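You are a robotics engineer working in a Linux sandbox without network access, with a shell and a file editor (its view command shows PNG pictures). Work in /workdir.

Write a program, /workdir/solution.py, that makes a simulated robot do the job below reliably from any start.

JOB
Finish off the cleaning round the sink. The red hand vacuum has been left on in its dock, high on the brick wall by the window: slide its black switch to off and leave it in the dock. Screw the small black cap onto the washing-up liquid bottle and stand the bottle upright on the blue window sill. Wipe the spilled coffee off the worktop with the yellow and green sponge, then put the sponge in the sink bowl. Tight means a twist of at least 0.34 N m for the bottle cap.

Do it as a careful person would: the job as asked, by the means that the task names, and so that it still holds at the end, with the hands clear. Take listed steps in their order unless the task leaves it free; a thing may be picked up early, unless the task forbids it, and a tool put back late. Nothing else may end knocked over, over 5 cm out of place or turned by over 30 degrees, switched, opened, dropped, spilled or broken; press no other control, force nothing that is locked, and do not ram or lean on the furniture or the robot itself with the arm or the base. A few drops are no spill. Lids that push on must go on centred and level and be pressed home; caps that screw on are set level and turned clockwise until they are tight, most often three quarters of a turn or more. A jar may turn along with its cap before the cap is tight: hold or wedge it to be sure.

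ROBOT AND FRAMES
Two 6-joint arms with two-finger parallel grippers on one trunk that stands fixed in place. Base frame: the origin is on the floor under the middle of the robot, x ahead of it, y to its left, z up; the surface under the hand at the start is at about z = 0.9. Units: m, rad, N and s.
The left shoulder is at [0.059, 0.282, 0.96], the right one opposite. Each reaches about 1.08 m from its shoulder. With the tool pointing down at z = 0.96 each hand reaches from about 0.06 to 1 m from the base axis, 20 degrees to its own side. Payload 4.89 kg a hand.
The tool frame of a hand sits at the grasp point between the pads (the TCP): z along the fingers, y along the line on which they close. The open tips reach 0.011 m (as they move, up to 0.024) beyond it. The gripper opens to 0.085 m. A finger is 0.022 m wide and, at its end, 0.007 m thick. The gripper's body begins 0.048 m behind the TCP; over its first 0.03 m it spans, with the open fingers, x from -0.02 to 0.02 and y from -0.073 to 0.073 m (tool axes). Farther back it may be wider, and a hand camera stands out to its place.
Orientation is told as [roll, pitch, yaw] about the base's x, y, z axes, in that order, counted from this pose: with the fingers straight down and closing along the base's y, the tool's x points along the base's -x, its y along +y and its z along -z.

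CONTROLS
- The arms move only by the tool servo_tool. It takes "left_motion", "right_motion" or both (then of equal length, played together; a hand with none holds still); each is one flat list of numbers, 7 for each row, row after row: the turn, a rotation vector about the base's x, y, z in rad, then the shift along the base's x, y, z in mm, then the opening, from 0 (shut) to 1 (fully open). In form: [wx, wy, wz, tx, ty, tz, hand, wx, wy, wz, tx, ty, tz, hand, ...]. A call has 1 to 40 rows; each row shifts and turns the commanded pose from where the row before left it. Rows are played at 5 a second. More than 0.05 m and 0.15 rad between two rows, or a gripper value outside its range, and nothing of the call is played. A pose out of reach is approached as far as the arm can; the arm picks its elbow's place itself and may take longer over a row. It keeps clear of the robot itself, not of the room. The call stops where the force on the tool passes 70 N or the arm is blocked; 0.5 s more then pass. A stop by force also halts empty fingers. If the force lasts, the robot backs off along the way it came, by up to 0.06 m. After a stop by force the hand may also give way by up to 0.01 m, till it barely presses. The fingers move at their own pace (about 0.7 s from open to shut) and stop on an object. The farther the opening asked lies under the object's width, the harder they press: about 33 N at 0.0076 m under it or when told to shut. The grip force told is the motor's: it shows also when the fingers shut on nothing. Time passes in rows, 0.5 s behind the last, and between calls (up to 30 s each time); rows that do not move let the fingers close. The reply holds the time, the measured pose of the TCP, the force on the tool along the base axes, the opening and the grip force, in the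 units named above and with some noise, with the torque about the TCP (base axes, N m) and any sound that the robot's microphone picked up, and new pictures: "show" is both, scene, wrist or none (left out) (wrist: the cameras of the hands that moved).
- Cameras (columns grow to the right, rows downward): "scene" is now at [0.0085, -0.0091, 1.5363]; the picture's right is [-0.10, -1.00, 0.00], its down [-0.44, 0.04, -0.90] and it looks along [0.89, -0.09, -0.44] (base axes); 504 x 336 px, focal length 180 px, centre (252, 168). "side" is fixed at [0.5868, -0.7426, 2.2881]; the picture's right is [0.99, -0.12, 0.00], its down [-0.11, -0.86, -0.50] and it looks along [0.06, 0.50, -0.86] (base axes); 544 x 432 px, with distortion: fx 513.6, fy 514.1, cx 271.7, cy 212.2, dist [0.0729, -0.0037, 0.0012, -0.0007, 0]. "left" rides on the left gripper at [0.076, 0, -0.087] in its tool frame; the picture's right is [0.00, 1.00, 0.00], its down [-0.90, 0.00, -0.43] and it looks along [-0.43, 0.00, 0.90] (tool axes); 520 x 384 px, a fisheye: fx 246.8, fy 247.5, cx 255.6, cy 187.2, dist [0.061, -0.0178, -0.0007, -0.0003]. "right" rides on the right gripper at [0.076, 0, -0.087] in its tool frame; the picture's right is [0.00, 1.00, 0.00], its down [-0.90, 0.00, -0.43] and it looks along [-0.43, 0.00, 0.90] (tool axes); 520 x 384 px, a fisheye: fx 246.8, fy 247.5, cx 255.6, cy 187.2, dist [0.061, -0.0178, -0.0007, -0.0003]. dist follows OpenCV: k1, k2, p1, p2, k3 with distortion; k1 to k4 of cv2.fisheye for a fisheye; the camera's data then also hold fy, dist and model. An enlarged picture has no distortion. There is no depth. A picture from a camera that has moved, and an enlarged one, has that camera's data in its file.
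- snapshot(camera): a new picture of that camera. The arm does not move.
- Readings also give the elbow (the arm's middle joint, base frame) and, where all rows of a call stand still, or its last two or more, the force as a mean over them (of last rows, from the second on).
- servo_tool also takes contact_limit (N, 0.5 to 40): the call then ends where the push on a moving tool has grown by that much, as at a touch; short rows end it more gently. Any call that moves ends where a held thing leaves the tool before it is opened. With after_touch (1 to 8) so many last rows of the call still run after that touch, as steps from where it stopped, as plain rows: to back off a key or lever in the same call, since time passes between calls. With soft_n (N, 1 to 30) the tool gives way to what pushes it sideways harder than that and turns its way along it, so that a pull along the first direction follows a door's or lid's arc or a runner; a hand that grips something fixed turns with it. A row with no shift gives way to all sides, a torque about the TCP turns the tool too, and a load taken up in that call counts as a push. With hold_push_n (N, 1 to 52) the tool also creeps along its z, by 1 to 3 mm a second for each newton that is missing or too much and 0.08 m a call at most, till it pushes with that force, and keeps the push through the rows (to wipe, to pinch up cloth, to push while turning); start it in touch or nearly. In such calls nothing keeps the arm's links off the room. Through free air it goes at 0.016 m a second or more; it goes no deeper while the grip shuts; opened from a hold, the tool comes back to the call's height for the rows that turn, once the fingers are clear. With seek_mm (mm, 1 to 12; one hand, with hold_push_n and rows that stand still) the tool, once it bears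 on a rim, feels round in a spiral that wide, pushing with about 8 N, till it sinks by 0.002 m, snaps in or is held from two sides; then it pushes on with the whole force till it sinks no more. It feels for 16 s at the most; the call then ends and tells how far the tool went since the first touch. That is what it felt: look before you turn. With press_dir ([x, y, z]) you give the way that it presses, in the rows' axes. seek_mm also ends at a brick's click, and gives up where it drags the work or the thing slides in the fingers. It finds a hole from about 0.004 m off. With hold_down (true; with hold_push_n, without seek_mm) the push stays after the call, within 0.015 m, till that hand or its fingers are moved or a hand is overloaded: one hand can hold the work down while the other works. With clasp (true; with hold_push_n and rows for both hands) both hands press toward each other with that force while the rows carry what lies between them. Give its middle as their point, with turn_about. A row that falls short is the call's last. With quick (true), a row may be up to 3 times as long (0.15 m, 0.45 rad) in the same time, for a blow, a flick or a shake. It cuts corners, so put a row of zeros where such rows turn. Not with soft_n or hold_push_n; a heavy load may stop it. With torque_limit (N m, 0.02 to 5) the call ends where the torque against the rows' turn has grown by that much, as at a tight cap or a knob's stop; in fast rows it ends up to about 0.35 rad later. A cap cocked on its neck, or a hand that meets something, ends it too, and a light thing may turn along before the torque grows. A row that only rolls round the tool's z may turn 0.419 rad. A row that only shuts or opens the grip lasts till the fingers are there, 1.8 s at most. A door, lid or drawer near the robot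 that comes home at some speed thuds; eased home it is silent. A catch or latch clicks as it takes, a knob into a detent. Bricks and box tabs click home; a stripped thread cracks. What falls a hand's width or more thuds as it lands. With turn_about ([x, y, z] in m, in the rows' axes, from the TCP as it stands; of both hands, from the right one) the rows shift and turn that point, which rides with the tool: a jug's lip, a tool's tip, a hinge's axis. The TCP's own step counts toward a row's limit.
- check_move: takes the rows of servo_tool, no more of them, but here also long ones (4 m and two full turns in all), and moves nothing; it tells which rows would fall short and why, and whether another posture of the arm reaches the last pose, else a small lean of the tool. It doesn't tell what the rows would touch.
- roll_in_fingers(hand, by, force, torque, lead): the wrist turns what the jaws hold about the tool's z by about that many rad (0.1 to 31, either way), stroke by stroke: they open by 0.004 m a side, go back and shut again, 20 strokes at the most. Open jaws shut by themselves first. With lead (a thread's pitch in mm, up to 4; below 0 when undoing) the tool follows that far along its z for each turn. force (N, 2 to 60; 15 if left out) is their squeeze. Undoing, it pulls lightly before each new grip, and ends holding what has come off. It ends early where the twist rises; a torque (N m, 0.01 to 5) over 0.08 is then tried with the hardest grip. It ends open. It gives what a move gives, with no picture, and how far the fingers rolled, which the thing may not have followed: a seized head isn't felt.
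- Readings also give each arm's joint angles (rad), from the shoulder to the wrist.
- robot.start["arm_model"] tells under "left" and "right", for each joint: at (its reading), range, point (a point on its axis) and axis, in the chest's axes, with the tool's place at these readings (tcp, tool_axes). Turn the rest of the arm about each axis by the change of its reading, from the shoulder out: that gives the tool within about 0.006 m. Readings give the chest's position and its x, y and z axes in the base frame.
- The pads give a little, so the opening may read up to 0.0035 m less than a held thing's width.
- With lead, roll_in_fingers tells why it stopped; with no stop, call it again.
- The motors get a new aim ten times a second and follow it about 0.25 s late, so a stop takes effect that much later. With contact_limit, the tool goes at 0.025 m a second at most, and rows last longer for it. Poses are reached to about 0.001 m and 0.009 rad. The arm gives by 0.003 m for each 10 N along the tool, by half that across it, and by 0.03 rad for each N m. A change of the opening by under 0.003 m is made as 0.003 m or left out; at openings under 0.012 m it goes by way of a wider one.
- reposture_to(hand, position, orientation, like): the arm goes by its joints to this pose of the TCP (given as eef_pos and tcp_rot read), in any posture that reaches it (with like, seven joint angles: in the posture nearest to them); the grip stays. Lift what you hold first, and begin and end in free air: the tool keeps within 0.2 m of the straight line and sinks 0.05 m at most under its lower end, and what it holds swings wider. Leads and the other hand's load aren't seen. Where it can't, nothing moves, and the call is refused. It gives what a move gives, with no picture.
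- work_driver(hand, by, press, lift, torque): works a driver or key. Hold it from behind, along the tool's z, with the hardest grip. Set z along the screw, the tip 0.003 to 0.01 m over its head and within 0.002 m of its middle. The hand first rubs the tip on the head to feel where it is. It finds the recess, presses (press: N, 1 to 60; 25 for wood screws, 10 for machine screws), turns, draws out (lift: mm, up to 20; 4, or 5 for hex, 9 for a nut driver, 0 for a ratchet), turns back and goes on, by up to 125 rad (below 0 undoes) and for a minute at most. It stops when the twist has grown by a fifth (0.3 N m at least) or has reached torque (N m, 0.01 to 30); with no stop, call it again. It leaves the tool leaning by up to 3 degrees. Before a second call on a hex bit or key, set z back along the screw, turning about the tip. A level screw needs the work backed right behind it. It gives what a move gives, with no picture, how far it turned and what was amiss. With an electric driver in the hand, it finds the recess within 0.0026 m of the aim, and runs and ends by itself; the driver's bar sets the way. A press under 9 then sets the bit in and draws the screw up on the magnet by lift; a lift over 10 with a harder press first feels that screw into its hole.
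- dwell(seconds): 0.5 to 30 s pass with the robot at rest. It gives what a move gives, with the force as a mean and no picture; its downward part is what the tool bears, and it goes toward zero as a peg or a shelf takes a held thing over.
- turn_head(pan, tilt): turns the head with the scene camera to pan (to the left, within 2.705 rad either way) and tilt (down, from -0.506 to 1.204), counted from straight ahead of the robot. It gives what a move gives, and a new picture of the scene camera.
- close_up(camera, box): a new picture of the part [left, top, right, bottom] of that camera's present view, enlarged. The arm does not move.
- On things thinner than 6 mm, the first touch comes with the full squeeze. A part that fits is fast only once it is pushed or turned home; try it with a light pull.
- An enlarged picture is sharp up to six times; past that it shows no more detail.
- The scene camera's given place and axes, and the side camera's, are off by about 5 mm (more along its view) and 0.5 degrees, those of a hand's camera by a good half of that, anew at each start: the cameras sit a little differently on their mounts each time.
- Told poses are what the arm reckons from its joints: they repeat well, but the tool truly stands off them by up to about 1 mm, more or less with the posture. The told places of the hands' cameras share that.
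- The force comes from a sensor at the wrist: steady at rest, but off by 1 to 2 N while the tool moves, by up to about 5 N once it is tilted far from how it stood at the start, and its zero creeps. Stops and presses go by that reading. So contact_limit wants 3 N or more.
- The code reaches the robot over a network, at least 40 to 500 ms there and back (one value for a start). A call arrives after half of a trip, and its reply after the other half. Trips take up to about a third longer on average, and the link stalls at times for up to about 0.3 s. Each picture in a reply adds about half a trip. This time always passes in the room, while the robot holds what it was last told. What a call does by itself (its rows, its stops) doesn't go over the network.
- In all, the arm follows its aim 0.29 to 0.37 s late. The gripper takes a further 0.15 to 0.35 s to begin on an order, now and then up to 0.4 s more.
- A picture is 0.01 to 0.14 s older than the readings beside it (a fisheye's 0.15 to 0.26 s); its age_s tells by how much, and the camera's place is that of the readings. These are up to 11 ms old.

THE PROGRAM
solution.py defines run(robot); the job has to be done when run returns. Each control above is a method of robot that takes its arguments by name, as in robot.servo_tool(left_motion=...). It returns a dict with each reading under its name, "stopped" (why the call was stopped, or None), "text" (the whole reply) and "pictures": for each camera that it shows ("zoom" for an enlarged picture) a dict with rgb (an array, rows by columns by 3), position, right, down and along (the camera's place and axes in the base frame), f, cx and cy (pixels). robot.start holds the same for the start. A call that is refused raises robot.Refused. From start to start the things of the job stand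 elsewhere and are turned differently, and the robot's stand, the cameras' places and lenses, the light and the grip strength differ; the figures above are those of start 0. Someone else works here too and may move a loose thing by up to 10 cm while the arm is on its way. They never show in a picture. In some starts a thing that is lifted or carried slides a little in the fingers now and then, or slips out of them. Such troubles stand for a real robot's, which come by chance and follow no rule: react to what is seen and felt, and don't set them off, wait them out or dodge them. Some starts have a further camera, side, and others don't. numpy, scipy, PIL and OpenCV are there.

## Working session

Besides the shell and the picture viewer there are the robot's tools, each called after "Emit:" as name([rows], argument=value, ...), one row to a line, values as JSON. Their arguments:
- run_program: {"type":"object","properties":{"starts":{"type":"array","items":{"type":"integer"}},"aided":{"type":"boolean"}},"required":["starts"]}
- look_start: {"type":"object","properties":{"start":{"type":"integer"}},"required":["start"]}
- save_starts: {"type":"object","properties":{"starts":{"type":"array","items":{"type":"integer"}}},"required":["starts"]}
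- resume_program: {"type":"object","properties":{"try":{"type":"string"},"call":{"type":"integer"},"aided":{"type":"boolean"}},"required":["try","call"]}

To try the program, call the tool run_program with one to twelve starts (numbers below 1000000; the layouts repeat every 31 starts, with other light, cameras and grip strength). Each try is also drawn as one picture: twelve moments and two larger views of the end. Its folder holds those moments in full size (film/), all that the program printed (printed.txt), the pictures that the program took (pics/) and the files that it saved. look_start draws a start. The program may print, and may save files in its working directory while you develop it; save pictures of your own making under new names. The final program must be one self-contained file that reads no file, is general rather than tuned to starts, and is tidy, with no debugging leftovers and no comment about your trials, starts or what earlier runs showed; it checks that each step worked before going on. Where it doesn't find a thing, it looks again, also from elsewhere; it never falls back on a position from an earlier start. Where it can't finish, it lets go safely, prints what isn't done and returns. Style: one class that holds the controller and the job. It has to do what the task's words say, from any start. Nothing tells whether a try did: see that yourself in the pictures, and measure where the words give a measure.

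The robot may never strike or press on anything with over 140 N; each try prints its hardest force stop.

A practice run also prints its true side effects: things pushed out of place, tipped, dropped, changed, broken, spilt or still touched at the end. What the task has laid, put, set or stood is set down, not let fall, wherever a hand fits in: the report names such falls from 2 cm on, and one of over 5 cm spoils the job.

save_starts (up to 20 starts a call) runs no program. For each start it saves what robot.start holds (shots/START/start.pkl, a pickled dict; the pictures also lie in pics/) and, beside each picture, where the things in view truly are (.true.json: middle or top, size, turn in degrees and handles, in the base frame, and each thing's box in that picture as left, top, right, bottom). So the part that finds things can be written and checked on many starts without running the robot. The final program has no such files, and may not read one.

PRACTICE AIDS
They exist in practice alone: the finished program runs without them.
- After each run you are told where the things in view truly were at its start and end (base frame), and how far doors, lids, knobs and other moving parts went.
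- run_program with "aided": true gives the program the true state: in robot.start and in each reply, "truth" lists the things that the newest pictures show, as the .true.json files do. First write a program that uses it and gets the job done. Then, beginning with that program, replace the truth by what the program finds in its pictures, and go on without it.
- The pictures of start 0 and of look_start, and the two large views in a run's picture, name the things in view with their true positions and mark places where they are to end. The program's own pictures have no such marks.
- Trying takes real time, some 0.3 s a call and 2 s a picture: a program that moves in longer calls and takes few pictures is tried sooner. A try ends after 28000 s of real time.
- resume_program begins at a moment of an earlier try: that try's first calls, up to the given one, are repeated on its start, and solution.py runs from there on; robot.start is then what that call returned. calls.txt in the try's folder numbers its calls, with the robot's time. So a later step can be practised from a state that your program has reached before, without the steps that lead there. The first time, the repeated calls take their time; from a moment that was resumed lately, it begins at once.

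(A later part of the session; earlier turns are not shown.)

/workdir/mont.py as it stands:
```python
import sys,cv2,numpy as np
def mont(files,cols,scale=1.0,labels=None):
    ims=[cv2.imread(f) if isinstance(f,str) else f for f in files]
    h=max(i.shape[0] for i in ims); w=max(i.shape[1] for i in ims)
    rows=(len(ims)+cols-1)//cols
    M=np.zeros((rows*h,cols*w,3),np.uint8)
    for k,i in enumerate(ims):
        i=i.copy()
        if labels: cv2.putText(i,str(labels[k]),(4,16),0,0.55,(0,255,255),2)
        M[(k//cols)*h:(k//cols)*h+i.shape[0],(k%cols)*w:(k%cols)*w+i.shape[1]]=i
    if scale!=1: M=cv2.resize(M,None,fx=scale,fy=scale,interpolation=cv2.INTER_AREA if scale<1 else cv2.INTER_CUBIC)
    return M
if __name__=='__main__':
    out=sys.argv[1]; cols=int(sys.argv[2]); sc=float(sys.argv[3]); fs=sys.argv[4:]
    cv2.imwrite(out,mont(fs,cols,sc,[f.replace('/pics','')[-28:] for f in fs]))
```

View /workdir/v/a.png

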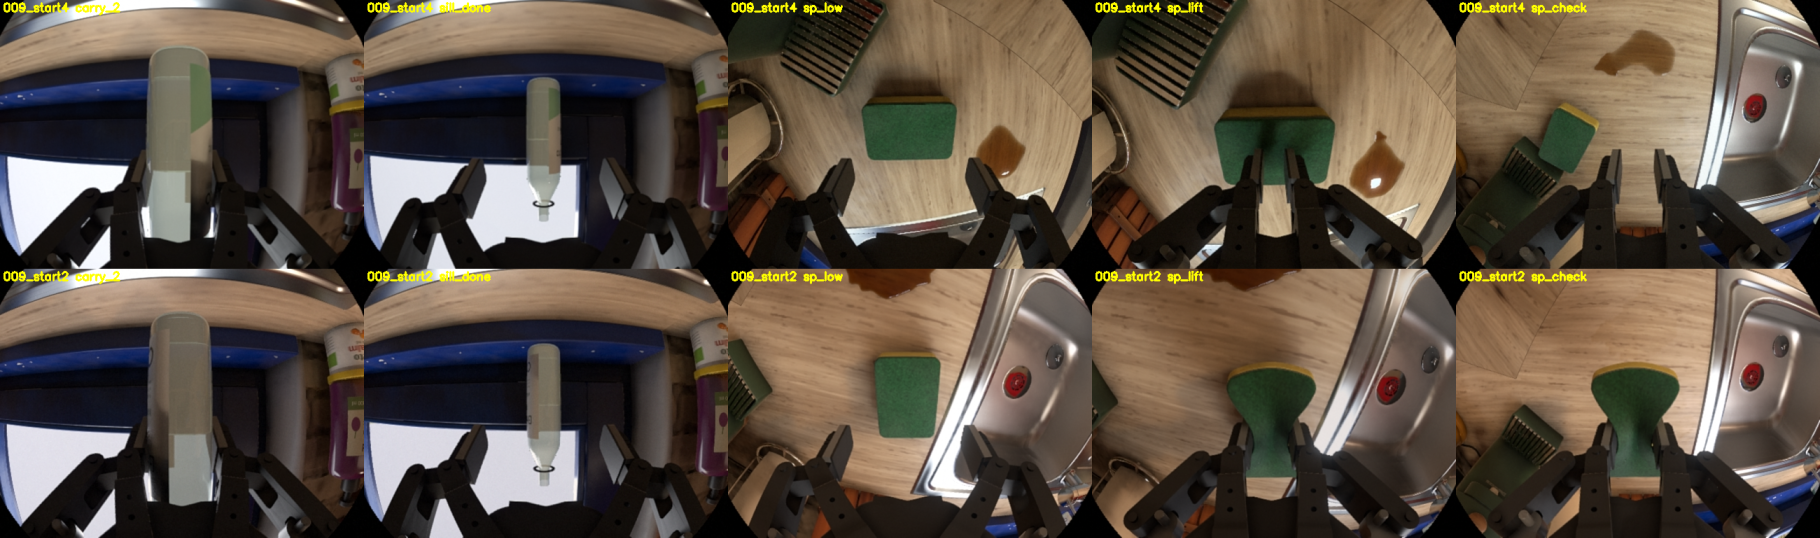

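```bash
cd /workdir && ls && cat base.py && cat aided.py && cat dev.py
```

```text
aided.py
base.py
dev.py
lg.py
mont.py
pics
runs
shots
show.py
solution.py
start0
t1.py
tab.py
v
import numpy as np, cv2
from scipy.spatial.transform import Rotation as Rot
DOWN=np.diag([-1.,1,-1])
def tool(yaw=0,tilt=0,roll=0):
    return Rot.from_euler('ZYZ',[yaw,-tilt,roll],degrees=True).as_matrix()@DOWN
def project(p,P):
    c=(np.asarray(P,float)-p['position'])@np.array([p['right'],p['down'],p['along']]).T
    x,y,z=c[...,0],c[...,1],c[...,2]
    if p.get('model')=='fisheye':
        r=np.hypot(x,y)+1e-12; t=np.arctan2(r,z); k=p['dist']
        s=t*(1+k[0]*t**2+k[1]*t**4+k[2]*t**6+k[3]*t**8)/r
        a,b=x*s,y*s
    else: a,b=x/z,y/z
    return np.stack([p['cx']+p['f']*a,p['cy']+p.get('fy',p['f'])*b],-1)
class B:
    def __init__(s,robot):
        s.r=robot; s.now=dict(robot.start); s.grip={h:(1.0 if s.now[h+'_grasp_force']<3 and s.now[h+'_width']>0.08 else 0.0 if s.now[h+'_grasp_force']>3 else s.now[h+'_width']/0.085) for h in ('left','right')}; s.n=0; s.T={}; s.pics={}
        s.upd(robot.start)
    def upd(s,r):
        s.now.update(r); s.pics.update(r.get('pictures') or {})
        for t in r.get('truth') or []: s.T[t['name']]=t
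        return r
    def call(s,name,**k):
        s.n+=1
        return s.upd(getattr(s.r,name)(**k))
    def pose(s,h):
        return np.array(s.now[h+'_eef_pos']),Rot.from_euler('xyz',s.now[h+'_tcp_rot']).as_matrix()@DOWN
    def rep(s,h,tag=''):
        n=s.now; print(f"#{s.n} t={n['t']} {tag} {h} p",n[h+'_eef_pos'],'F',n[h+'_contact_force'],'T',n[h+'_wrist_torque'],'w',n[h+'_width'],'g',n[h+'_grasp_force'],'q6',n[h+'_joint angles'][6],'STOP' if n['stopped'] else '')
        ex=[l for l in n['text'].split('\n') if not l.startswith(('left_','right_','chest','head pan','t:','right joints allow','left joints allow'))]
        if ex: print('     ',[e[:230] for e in ex])
    def move(s,h,p=None,R=None,step=0.035,turn=0.12,grip=None,quiet=False,**k):
        p0,R0=s.pose(h); p=p0 if p is None else np.array(p,float); R=R0 if R is None else R
        if grip is not None: s.grip[h]=grip
        w=Rot.from_matrix(R@R0.T).as_rotvec(); d=p-p0
        n=max(1,int(np.ceil(max(np.linalg.norm(d)/step,np.linalg.norm(w)/turn))))
        row=[*map(float,w/n),*map(float,d/n*1000),float(s.grip[h])]
        while n>0:
            m=min(n,40); n-=m
            r=s.call('servo_tool',**{h+'_motion':row*m},**k)
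            if r['stopped']: break
        if not quiet: s.rep(h,'move')
        return r
    def rel(s,h,d,**k): return s.move(h,s.pose(h)[0]+d,**k)
    def jaw(s,h,g):
        s.grip[h]=g; r=s.call('servo_tool',**{h+'_motion':[0,0,0,0,0,0,float(g)]}); s.rep(h,'jaw'); return r
    def snap(s,c): return s.call('snapshot',camera=c)['pictures'][c]
    def zoom(s,c,P,size):
        p=s.pics[c]; uv=project(p,P); r=size/2*p['f']/np.linalg.norm(np.array(P)-p['position']); a=1.5 if c=='scene' else 1
        H,W=p['rgb'].shape[:2]
        return s.call('close_up',camera=c,box=[float(max(0,uv[0]-r*a)),float(max(0,uv[1]-r)),float(min(W,uv[0]+r*a)),float(min(H,uv[1]+r))])['pictures']['zoom']
    def head(s,P):
        d=np.array(P)-[0,0,1.56]; return s.call('turn_head',pan=float(np.arctan2(d[1],d[0])),tilt=float(np.clip(np.arctan2(-d[2],np.hypot(d[0],d[1])),-.5,1.2)))['pictures']['scene']
    def tr(s,*names):
        for n in names:
            t=s.T.get(n,{}); print('      truth',n,t.get('centre'),t.get('yaw'),t.get('tilt'),t.get('foot_top_z'))
BOT='washing-up liquid bottle'; CAP='bottle cap'
def unit(a): return np.array([np.cos(np.radians(a)),np.sin(np.radians(a)),0])
import json
def run(robot):
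    b=B(robot); L='left'; Rr='right'; log=[]
    def pic(c,tag,P=None,size=None):
        p=b.snap(c) if P is None else b.zoom(c,P,size)
        log.append(dict(tag=tag,cam=c,pos=[float(v) for v in p['position']],f=float(p['f']),truth={k:b.T[k] for k in (BOT,CAP,'sponge','vacuum switch','sink bowl') if k in b.T},L=[b.now['left_eef_pos'],b.now['left_tcp_rot']],R=[b.now['right_eef_pos'],b.now['right_tcp_rot']]))
    def mv(h,*a,**k):
        r=b.move(h,*a,quiet=True,**k)
        ex=[l for l in r['text'].split('\n') if not l.startswith(('left_','right_','chest','head pan','t:','right joints allow','left joints allow')) and 'as much as was asked' not in l]
        if ex: b.rep(h)
        return r
    def rel(h,d,**k): return mv(h,b.pose(h)[0]+d,**k)
    def inhand(h,n,tag):
        pic(h,tag); p,R=b.pose(h); t=b.T[n]; print(f"#{b.n} t={b.now['t']}",tag,'in hand mm',(R.T@(np.array(t['centre'])-p)*1000).round(0),'c',t['centre'],'yaw',t.get('yaw'),'tilt',t.get('tilt'),'w',b.now[h+'_width'],'g',b.now[h+'_grasp_force'])
    def where(n,tag):
        print(f"#{b.n} t={b.now['t']}",tag,n,b.T[n]['centre'],b.T[n].get('yaw'),b.T[n].get('tilt')); return np.array(b.T[n]['centre'])
    try:
        dy=b.T['window sill']['top'][1]-0.05
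        for n in (BOT,CAP,'sponge'): where(n,'start')
        sw=np.array([0.804,-0.442+dy,1.684]); ax=np.array([0.2,0,0.98])
        b.head(sw); pic('scene','sw_head',sw,0.25)
        RS=tool(-5,102)
        mv(Rr,(0.5,-0.3,1.45),tool(0,60),grip=0.0)
        mv(Rr,sw+[-0.11,0.03,0.0],RS); pic(Rr,'sw1'); 
        mv(Rr,sw+[-0.07,-0.03,0.02],RS); pic(Rr,'sw2')
        tip=lambda R:R@[0.011,0,0.024]
        mv(Rr,sw+[-0.01,0,0.024]-tip(RS),RS); pic(Rr,'sw3')
        rel(Rr,[0.05,0,0],step=0.002,contact_limit=3); b.rep(Rr,'touch')
        rel(Rr,[-0.008,0,0]); b.call('dwell',seconds=0.6); f0=np.array(b.now['right_mean force'])
        for i in range(20):
            r=b.call('servo_tool',right_motion=[0,0,0,-0.15,0,-1.5,0]); f=np.array(b.now['right_contact_force'])-f0
            print('   sw',b.now['right_eef_pos'],f.round(1),'CLICK' if 'click' in r['text'] else '') if np.abs(f).max()>1 or 'click' in r['text'] else 0
            if 'click' in r['text'] or f[2]>8: break
        rel(Rr,[-0.01,0,0.004]); mv(Rr,sw+[-0.07,-0.03,0.02],RS); pic(Rr,'sw4'); print(b.T['vacuum switch']['centre'],b.T['vacuum switch']['now'])
        mv(Rr,(0.5,-0.3,1.45),tool(0,60),grip=1.0); mv(Rr,(0.45,-0.15,1.2),tool(40,40)); pic(Rr,'wait')
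        W=np.array([0.62,0.19+dy,0]); psi=25
        R0=tool(10,30)
        for k in range(3):
            bot=where(BOT,'hover'); tcp=np.array([bot[0],bot[1],1.058])-R0[:,2]*0.023
            mv(L,tcp+[0,0,0.08],R0,grip=0.7); pic(L,'bot_hover')
            if np.linalg.norm(np.array(b.T[BOT]['centre'])-bot)>0.004: continue
            mv(L,tcp,R0,step=0.015); pic(L,'bot_pre')
            if np.linalg.norm(np.array(b.T[BOT]['centre'])-bot)<0.004: break
            rel(L,[0,0,0.08])
        b.jaw(L,0.0); rel(L,[0,0,0.012],step=0.006); inhand(L,BOT,'bot_lift')
        turn=(psi-b.T[BOT]['yaw']+90)%180-90
        R1=tool(10,30) if False else Rot.from_euler('z',turn,degrees=True).as_matrix()@R0
        mv(L,np.array([W[0],W[1],1.070])-R0[:,2]*0.023,R0,step=0.015); inhand(L,BOT,'bot_moved')
        mv(L,np.array([W[0],W[1],1.070])-R1[:,2]*0.023,R1,step=0.015,turn=0.08); inhand(L,BOT,'bot_turned')
        rel(L,[0,0,-0.02],step=0.002,contact_limit=3); b.jaw(L,0.7); rel(L,[0,0,0.06]); mv(L,(W[0],W[1],1.15),tool()); pic(L,'bot_set')
        bot=where(BOT,'set'); RH=tool(psi,65); g=np.array([bot[0],bot[1],0.985])-unit(psi)*0.005
        mv(Rr,g-unit(psi)*0.12+[0,0,0.1],RH); mv(Rr,g-unit(psi)*0.08,RH); pic(Rr,'hold_pre')
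        mv(Rr,g,RH,step=0.012); b.jaw(Rr,0.0)
        for a in (90,-90):
            mv(L,(bot[0],bot[1],1.13),tool(a)); pic(L,'ring'); pic(L,'ring_zoom',(bot[0],bot[1],1.055),0.06)
        where(BOT,'held')
        for k in range(3):
            cap=where(CAP,'hover'); mv(L,(cap[0],cap[1],1.13),tool(-60)); pic(L,'cap_high')
            cap=where(CAP,'hover'); mv(L,(cap[0],cap[1],0.99),tool(-60)); pic(L,'cap_low'); pic(L,'cap_low_zoom',cap,0.08)
            if np.linalg.norm(np.array(b.T[CAP]['centre'])-cap)<0.004: break
        mv(L,(cap[0],cap[1],0.925),tool(-60),step=0.012); b.jaw(L,0.0)
        rel(L,[0,0,0.02],step=0.01); inhand(L,CAP,'cap_lift')
        mv(L,(cap[0],cap[1],1.12),tool(-60)); inhand(L,CAP,'cap_up')
        bot=np.array(b.T[BOT]['centre'])
        mv(L,(bot[0],bot[1],1.115),tool(145)) if False else (mv(L,(bot[0],bot[1],1.115),tool(40)),mv(L,(bot[0],bot[1],1.115),tool(145)))
        inhand(L,CAP,'cap_over'); pic(L,'cap_over_zoom',(bot[0],bot[1],1.085),0.08)
        d=np.array(b.T[BOT]['centre'])-b.T[CAP]['centre']; d[2]=0
        if b.now['left_width']>0.02:
            rel(L,d); rel(L,[0,0,-0.04],step=0.001,contact_limit=4); b.rep(L,'cap on')
            t0=b.now['left_wrist_torque'][2]; a=0
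            while b.now['left_joint angles'][6]>-2.8:
                r=b.call('servo_tool',left_motion=[0,0,-0.1,0,0,0,0]*(5 if a<3 else 2),hold_push_n=5); a+=0.5 if a<3 else 0.2
                tq=b.now['left_wrist_torque'][2]-t0; print(f'   {a:.1f} {tq:.2f} {b.now["left_eef_pos"][2]}',end='')
                if tq>0.5: break
            print(); inhand(L,CAP,'tight')
            b.jaw(L,0.7); rel(L,[0,0,0.07])
        mv(L,None,tool(0)); b.jaw(Rr,1.0); rel(Rr,-unit(psi)*0.09,step=0.015); mv(Rr,(0.45,-0.25,1.2),tool(20,30))
        pic(L,'capped'); bot=where(BOT,'capped'); yaw=(b.T[BOT]['yaw']+90)%180-90
        RL=tool(yaw,60); g=np.array([bot[0],bot[1],0.98])-unit(yaw)*0.007
        mv(L,g-unit(yaw)*0.12+[0,0,0.17],RL,grip=1.0); mv(L,g-unit(yaw)*0.08,RL); pic(L,'carry_pre'); where(BOT,'carry_pre')
        mv(L,g,RL,step=0.012); b.jaw(L,0.0); rel(L,[0,0,0.015],step=0.008); inhand(L,BOT,'carry_lift')
        mv(L,(0.72,0.26+dy,0.997),tool(0,60),step=0.02); inhand(L,BOT,'carry_1')
        mv(L,(0.86,0.26+dy,1.0),tool(0,60),step=0.02); rel(L,[0,0,0.03]); inhand(L,BOT,'carry_2')
        mv(L,(0.966,0.26+dy,1.03),tool(0,60),step=0.02); inhand(L,BOT,'carry_3')
        rel(L,[0,0,-0.03],step=0.002,contact_limit=4); b.jaw(L,1.0); rel(L,[-0.1,0,0.02],step=0.02); pic(L,'sill_done'); where(BOT,'sill')
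        mv(L,(0.5,0.28,1.2),tool(0,20))
        for k in range(3):
            c=where('sponge','hover'); cs=np.array(b.T['sponge']['corners']); e=cs[0]-cs[3]; a=(np.degrees(np.arctan2(e[1],e[0]))+90)%180-90
            mv(Rr,(c[0]-0.03,c[1],1.15),tool(0)); pic(Rr,'sp_high')
            mv(Rr,(c[0],c[1],1.0),tool(a)); pic(Rr,'sp_low')
            if np.linalg.norm(np.array(b.T['sponge']['centre'])-c)<0.004: break
        mv(Rr,(c[0],c[1],0.929),tool(a),step=0.015); b.jaw(Rr,0.3); rel(Rr,[0,0,0.03],step=0.01); inhand(Rr,'sponge','sp_lift')
        S=np.array([0.517,-0.452+dy,0.9])
        mv(Rr,S+[0.08,0.035,0.05],tool(0)); inhand(Rr,'sponge','sp_moved')
        rel(Rr,[0,0,-0.03],step=0.002,contact_limit=4)
        for d in ([-0.15,0,0],[0,-0.035,0],[0.15,0,0],[0,-0.035,0],[-0.15,0,0]): rel(Rr,np.array(d),step=0.01,hold_push_n=6)
        inhand(Rr,'sponge','sp_wiped'); rel(Rr,[0,0,0.03]); mv(Rr,S+[0.07,0,0.15]); inhand(Rr,'sponge','sp_check')
        mv(Rr,(0.60,-0.17+dy,0.97),tool(0)); mv(Rr,(0.60,-0.17+dy,0.79),tool(0),step=0.02); inhand(Rr,'sponge','sp_sink')
        rel(Rr,[0,0,-0.05],step=0.003,contact_limit=4); b.jaw(Rr,0.9); rel(Rr,[0,0,0.25]); pic(Rr,'sp_done'); where('sponge','end')
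    finally:
        json.dump(log,open('log.json','w'))
import json,glob,pickle,cv2,numpy as np
from scipy.spatial.transform import Rotation as Rot
from mont import mont
def load(path):
    path=path.replace('.png','')
    d=json.load(open(path+'.json'))
    for k in ('position','right','down','along','dist'):
        if k in d: d[k]=np.array(d[k],float)
    d['rgb']=cv2.imread(path+'.png')[:,:,::-1].copy()
    return d
def axes(p): return np.array([p['right'],p['down'],p['along']])
def project(p,P):
    c=(np.asarray(P,float)-p['position'])@axes(p).T
    x,y,z=c[...,0],c[...,1],c[...,2]
    m=p.get('model')
    if m=='fisheye':
        r=np.hypot(x,y)+1e-12; t=np.arctan2(r,z); k=p['dist']
        s=t*(1+k[0]*t**2+k[1]*t**4+k[2]*t**6+k[3]*t**8)/r
        a,b=x*s,y*s
    else:
        a,b=x/z,y/z
        if m=='radial':
            k1,k2,p1,p2,k3=p['dist']; r2=a*a+b*b; s=1+k1*r2+k2*r2**2+k3*r2**3
            a,b=a*s+2*p1*a*b+p2*(r2+2*a*a), b*s+p1*(r2+2*b*b)+2*p2*a*b
    return np.stack([p['cx']+p['f']*a,p['cy']+p.get('fy',p['f'])*b],-1)
def rays(p,uv):
    uv=np.asarray(uv,float); sh=uv.shape[:-1]; uv=uv.reshape(-1,2)
    K=np.array([[p['f'],0,p['cx']],[0,p.get('fy',p['f']),p['cy']],[0,0,1]])
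    m=p.get('model')
    if m=='fisheye': n=cv2.fisheye.undistortPoints(uv[:,None],K,np.array(p['dist'],float))[:,0]
    elif m=='radial': n=cv2.undistortPoints(uv[:,None],K,np.array(p['dist'],float))[:,0]
    else: n=(uv-[p['cx'],p['cy']])/p['f']
    d=np.c_[n,np.ones(len(n))]@axes(p); d/=np.linalg.norm(d,axis=1)[:,None]
    return d.reshape(sh+(3,))
def hit(p,uv,val,ax=2):
    d=rays(p,uv); t=(val-p['position'][ax])/d[...,ax]
    return p['position']+d*t[...,None]
def tri(obs):
    A=np.zeros((3,3)); b=np.zeros(3)
    for p,uv in obs:
        d=rays(p,uv); M=np.eye(3)-np.outer(d,d); A+=M; b+=M@p['position']
    X=np.linalg.solve(A,b)
    return X,[float(np.linalg.norm(project(p,X)-uv)) for p,uv in obs]
def warp(p,origin,ex,ey,w,h):
    u,v=np.meshgrid(np.arange(w),np.arange(h))
    P=np.array(origin)+u[...,None]*np.array(ex)+v[...,None]*np.array(ey)
    uv=project(p,P).astype(np.float32)
    return cv2.remap(p['rgb'],uv[...,0],uv[...,1],cv2.INTER_LINEAR)
def grid(img,x0,dx,y0,dy,step):
    """label a warped picture: column value x0+dx*u, row value y0+dy*v"""
    img=img.copy(); h,w=img.shape[:2]
    for val in np.arange(np.ceil(min(x0,x0+dx*w)/step),np.floor(max(x0,x0+dx*w)/step)+1)*step:
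        u=int(round((val-x0)/dx)); o=img.copy(); cv2.line(o,(u,0),(u,h),(0,255,255),1); img=cv2.addWeighted(o,.3,img,.7,0); cv2.putText(img,f'{val:.2f}',(u+2,12),0,.4,(255,255,0),1)
    for val in np.arange(np.ceil(min(y0,y0+dy*h)/step),np.floor(max(y0,y0+dy*h)/step)+1)*step:
        v=int(round((val-y0)/dy)); o=img.copy(); cv2.line(o,(0,v),(w,v),(0,255,255),1); img=cv2.addWeighted(o,.3,img,.7,0); cv2.putText(img,f'{val:.2f}',(2,v-2),0,.4,(255,255,0),1)
    return img
def save(path,rgb): cv2.imwrite(path,np.ascontiguousarray(rgb[...,::-1]))
def truth(s):
    T={}
    for f in glob.glob(f'shots/{s}/pics/*.true.json'):
        for t in json.load(open(f))['things']: T[t['name']]=t
    return T
def start(s): return pickle.load(open(f'shots/{s}/start.pkl','rb'))
DOWN=np.diag([-1.,1,-1])
def tool(yaw=0,tilt=0,roll=0):
    return Rot.from_euler('ZYZ',[yaw,-tilt,roll],degrees=True).as_matrix()@DOWN
class Arm:
    def __init__(s,m,chest=(0,0,0.96)):
        s.idx=[0,1,3,4,5,6]
        s.at=np.array(m['at'])[s.idx]; s.pt=np.array(m['point'])[s.idx]+chest; s.ax=np.array(m['axis'])[s.idx]; s.ax/=np.linalg.norm(s.ax,axis=1)[:,None]
        s.tcp=np.array(m['tcp'])+chest; s.R=Rot.from_matrix(np.array(m['tool_axes']).T).as_matrix(); s.rng=np.array(m['range'])[s.idx]
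    def fk(s,q):
        R=np.eye(3); t=np.zeros(3); pts=[]; axs=[]
        for i in range(6):
            pts.append(R@s.pt[i]+t); axs.append(R@s.ax[i])
            Ri=Rot.from_rotvec(s.ax[i]*(q[i]-s.at[i])).as_matrix()
            t=t+R@(s.pt[i]-Ri@s.pt[i]); R=R@Ri
        return R@s.tcp+t,R@s.R,np.array(pts),np.array(axs)
    def ik(s,p,R,q=None,n=60):
        q=np.array(s.at if q is None else q,float)
        for _ in range(n):
            P,Rq,pts,axs=s.fk(q)
            e=np.r_[np.array(p)-P,0.3*Rot.from_matrix(R@Rq.T).as_rotvec()]
            if np.linalg.norm(e)<1e-5: break
            J=np.vstack([np.cross(axs,P-pts).T,0.3*axs.T])
            dq=np.linalg.solve(J.T@J+1e-4*np.eye(6),J.T@e); dq*=min(1,0.3/np.abs(dq).max())
            q=np.clip(q+dq,s.rng[:,0],s.rng[:,1])
        return q,np.linalg.norm(e)
```

```bash
cd /workdir && cat lg.py mont.py show.py && ls runs | tail -20 && ls runs/009_start4 | head -20 && ls shots/0 shots/0/pics
```

```text
import json,glob,os
from dev import *
def pics(run):
    run=sorted(glob.glob(f'runs/{run}*'))[0] if not os.path.isdir(run) else run
    log=json.load(open(run+'/log.json')); fs=[f for f in sorted(glob.glob(run+'/pics/*.json')) if '/000_' not in f]
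    out=[]; i=0
    for e in log:
        while i<len(fs):
            d=json.load(open(fs[i])); i+=1
            if np.allclose(d['position'],e['pos'],atol=2e-4) and abs(d['f']-e['f'])<0.2:
                e['file']=fs[i-1][:-5]; e['run']=run; out.append(e); break
    return out
def show(es,cols,sc,out='v/a.png'):
    ims=[]
    for e in es:
        i=cv2.imread(e['file']+'.png'); k=min(520/i.shape[1],384/i.shape[0]); ims.append(cv2.resize(i,None,fx=k,fy=k,interpolation=cv2.INTER_AREA) if k<1 else i)
    cv2.imwrite(out,mont(ims,cols,sc,[e['run'][5:]+' '+e['tag'] for e in es]))
import sys,cv2,numpy as np
def mont(files,cols,scale=1.0,labels=None):
    ims=[cv2.imread(f) if isinstance(f,str) else f for f in files]
    h=max(i.shape[0] for i in ims); w=max(i.shape[1] for i in ims)
    rows=(len(ims)+cols-1)//cols
    M=np.zeros((rows*h,cols*w,3),np.uint8)
    for k,i in enumerate(ims):
        i=i.copy()
        if labels: cv2.putText(i,str(labels[k]),(4,16),0,0.55,(0,255,255),2)
        M[(k//cols)*h:(k//cols)*h+i.shape[0],(k%cols)*w:(k%cols)*w+i.shape[1]]=i
    if scale!=1: M=cv2.resize(M,None,fx=scale,fy=scale,interpolation=cv2.INTER_AREA if scale<1 else cv2.INTER_CUBIC)
    return M
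if __name__=='__main__':
    out=sys.argv[1]; cols=int(sys.argv[2]); sc=float(sys.argv[3]); fs=sys.argv[4:]
    cv2.imwrite(out,mont(fs,cols,sc,[f.replace('/pics','')[-28:] for f in fs]))
import sys,glob,cv2,os
from mont import mont
run=sorted(glob.glob(f'runs/{sys.argv[1]}*'))[0]; cols=int(sys.argv[2]); sc=float(sys.argv[3])
fs=[]
for a in sys.argv[4:]: fs+=sorted(glob.glob(f'{run}/pics/{a}*.png'))
if not sys.argv[4:]: fs=[f for f in sorted(glob.glob(f'{run}/pics/*.png')) if '000_' not in f]
ims=[]
for f in fs:
    i=cv2.imread(f); k=min(520/i.shape[1],420/i.shape[0]); ims.append(cv2.resize(i,None,fx=k,fy=k,interpolation=cv2.INTER_AREA) if k<1 else i)
cv2.imwrite('v/a.png',mont(ims,cols,sc,[os.path.basename(f)[:-4] for f in fs]))
003_start0
004_start0
005_start0
006_start0
007_start0
008_start0
009_start1
009_start2
009_start4
calls.txt
film
film.png
log.json
pics
printed.txt
solution.py
shots/0:
pics
start.pkl

shots/0/pics:
000_left.json
000_left.png
000_left.true.json
000_right.json
000_right.png
000_right.true.json
000_scene.json
000_scene.png
000_scene.true.json
000_side.json
000_side.png
000_side.true.json
```

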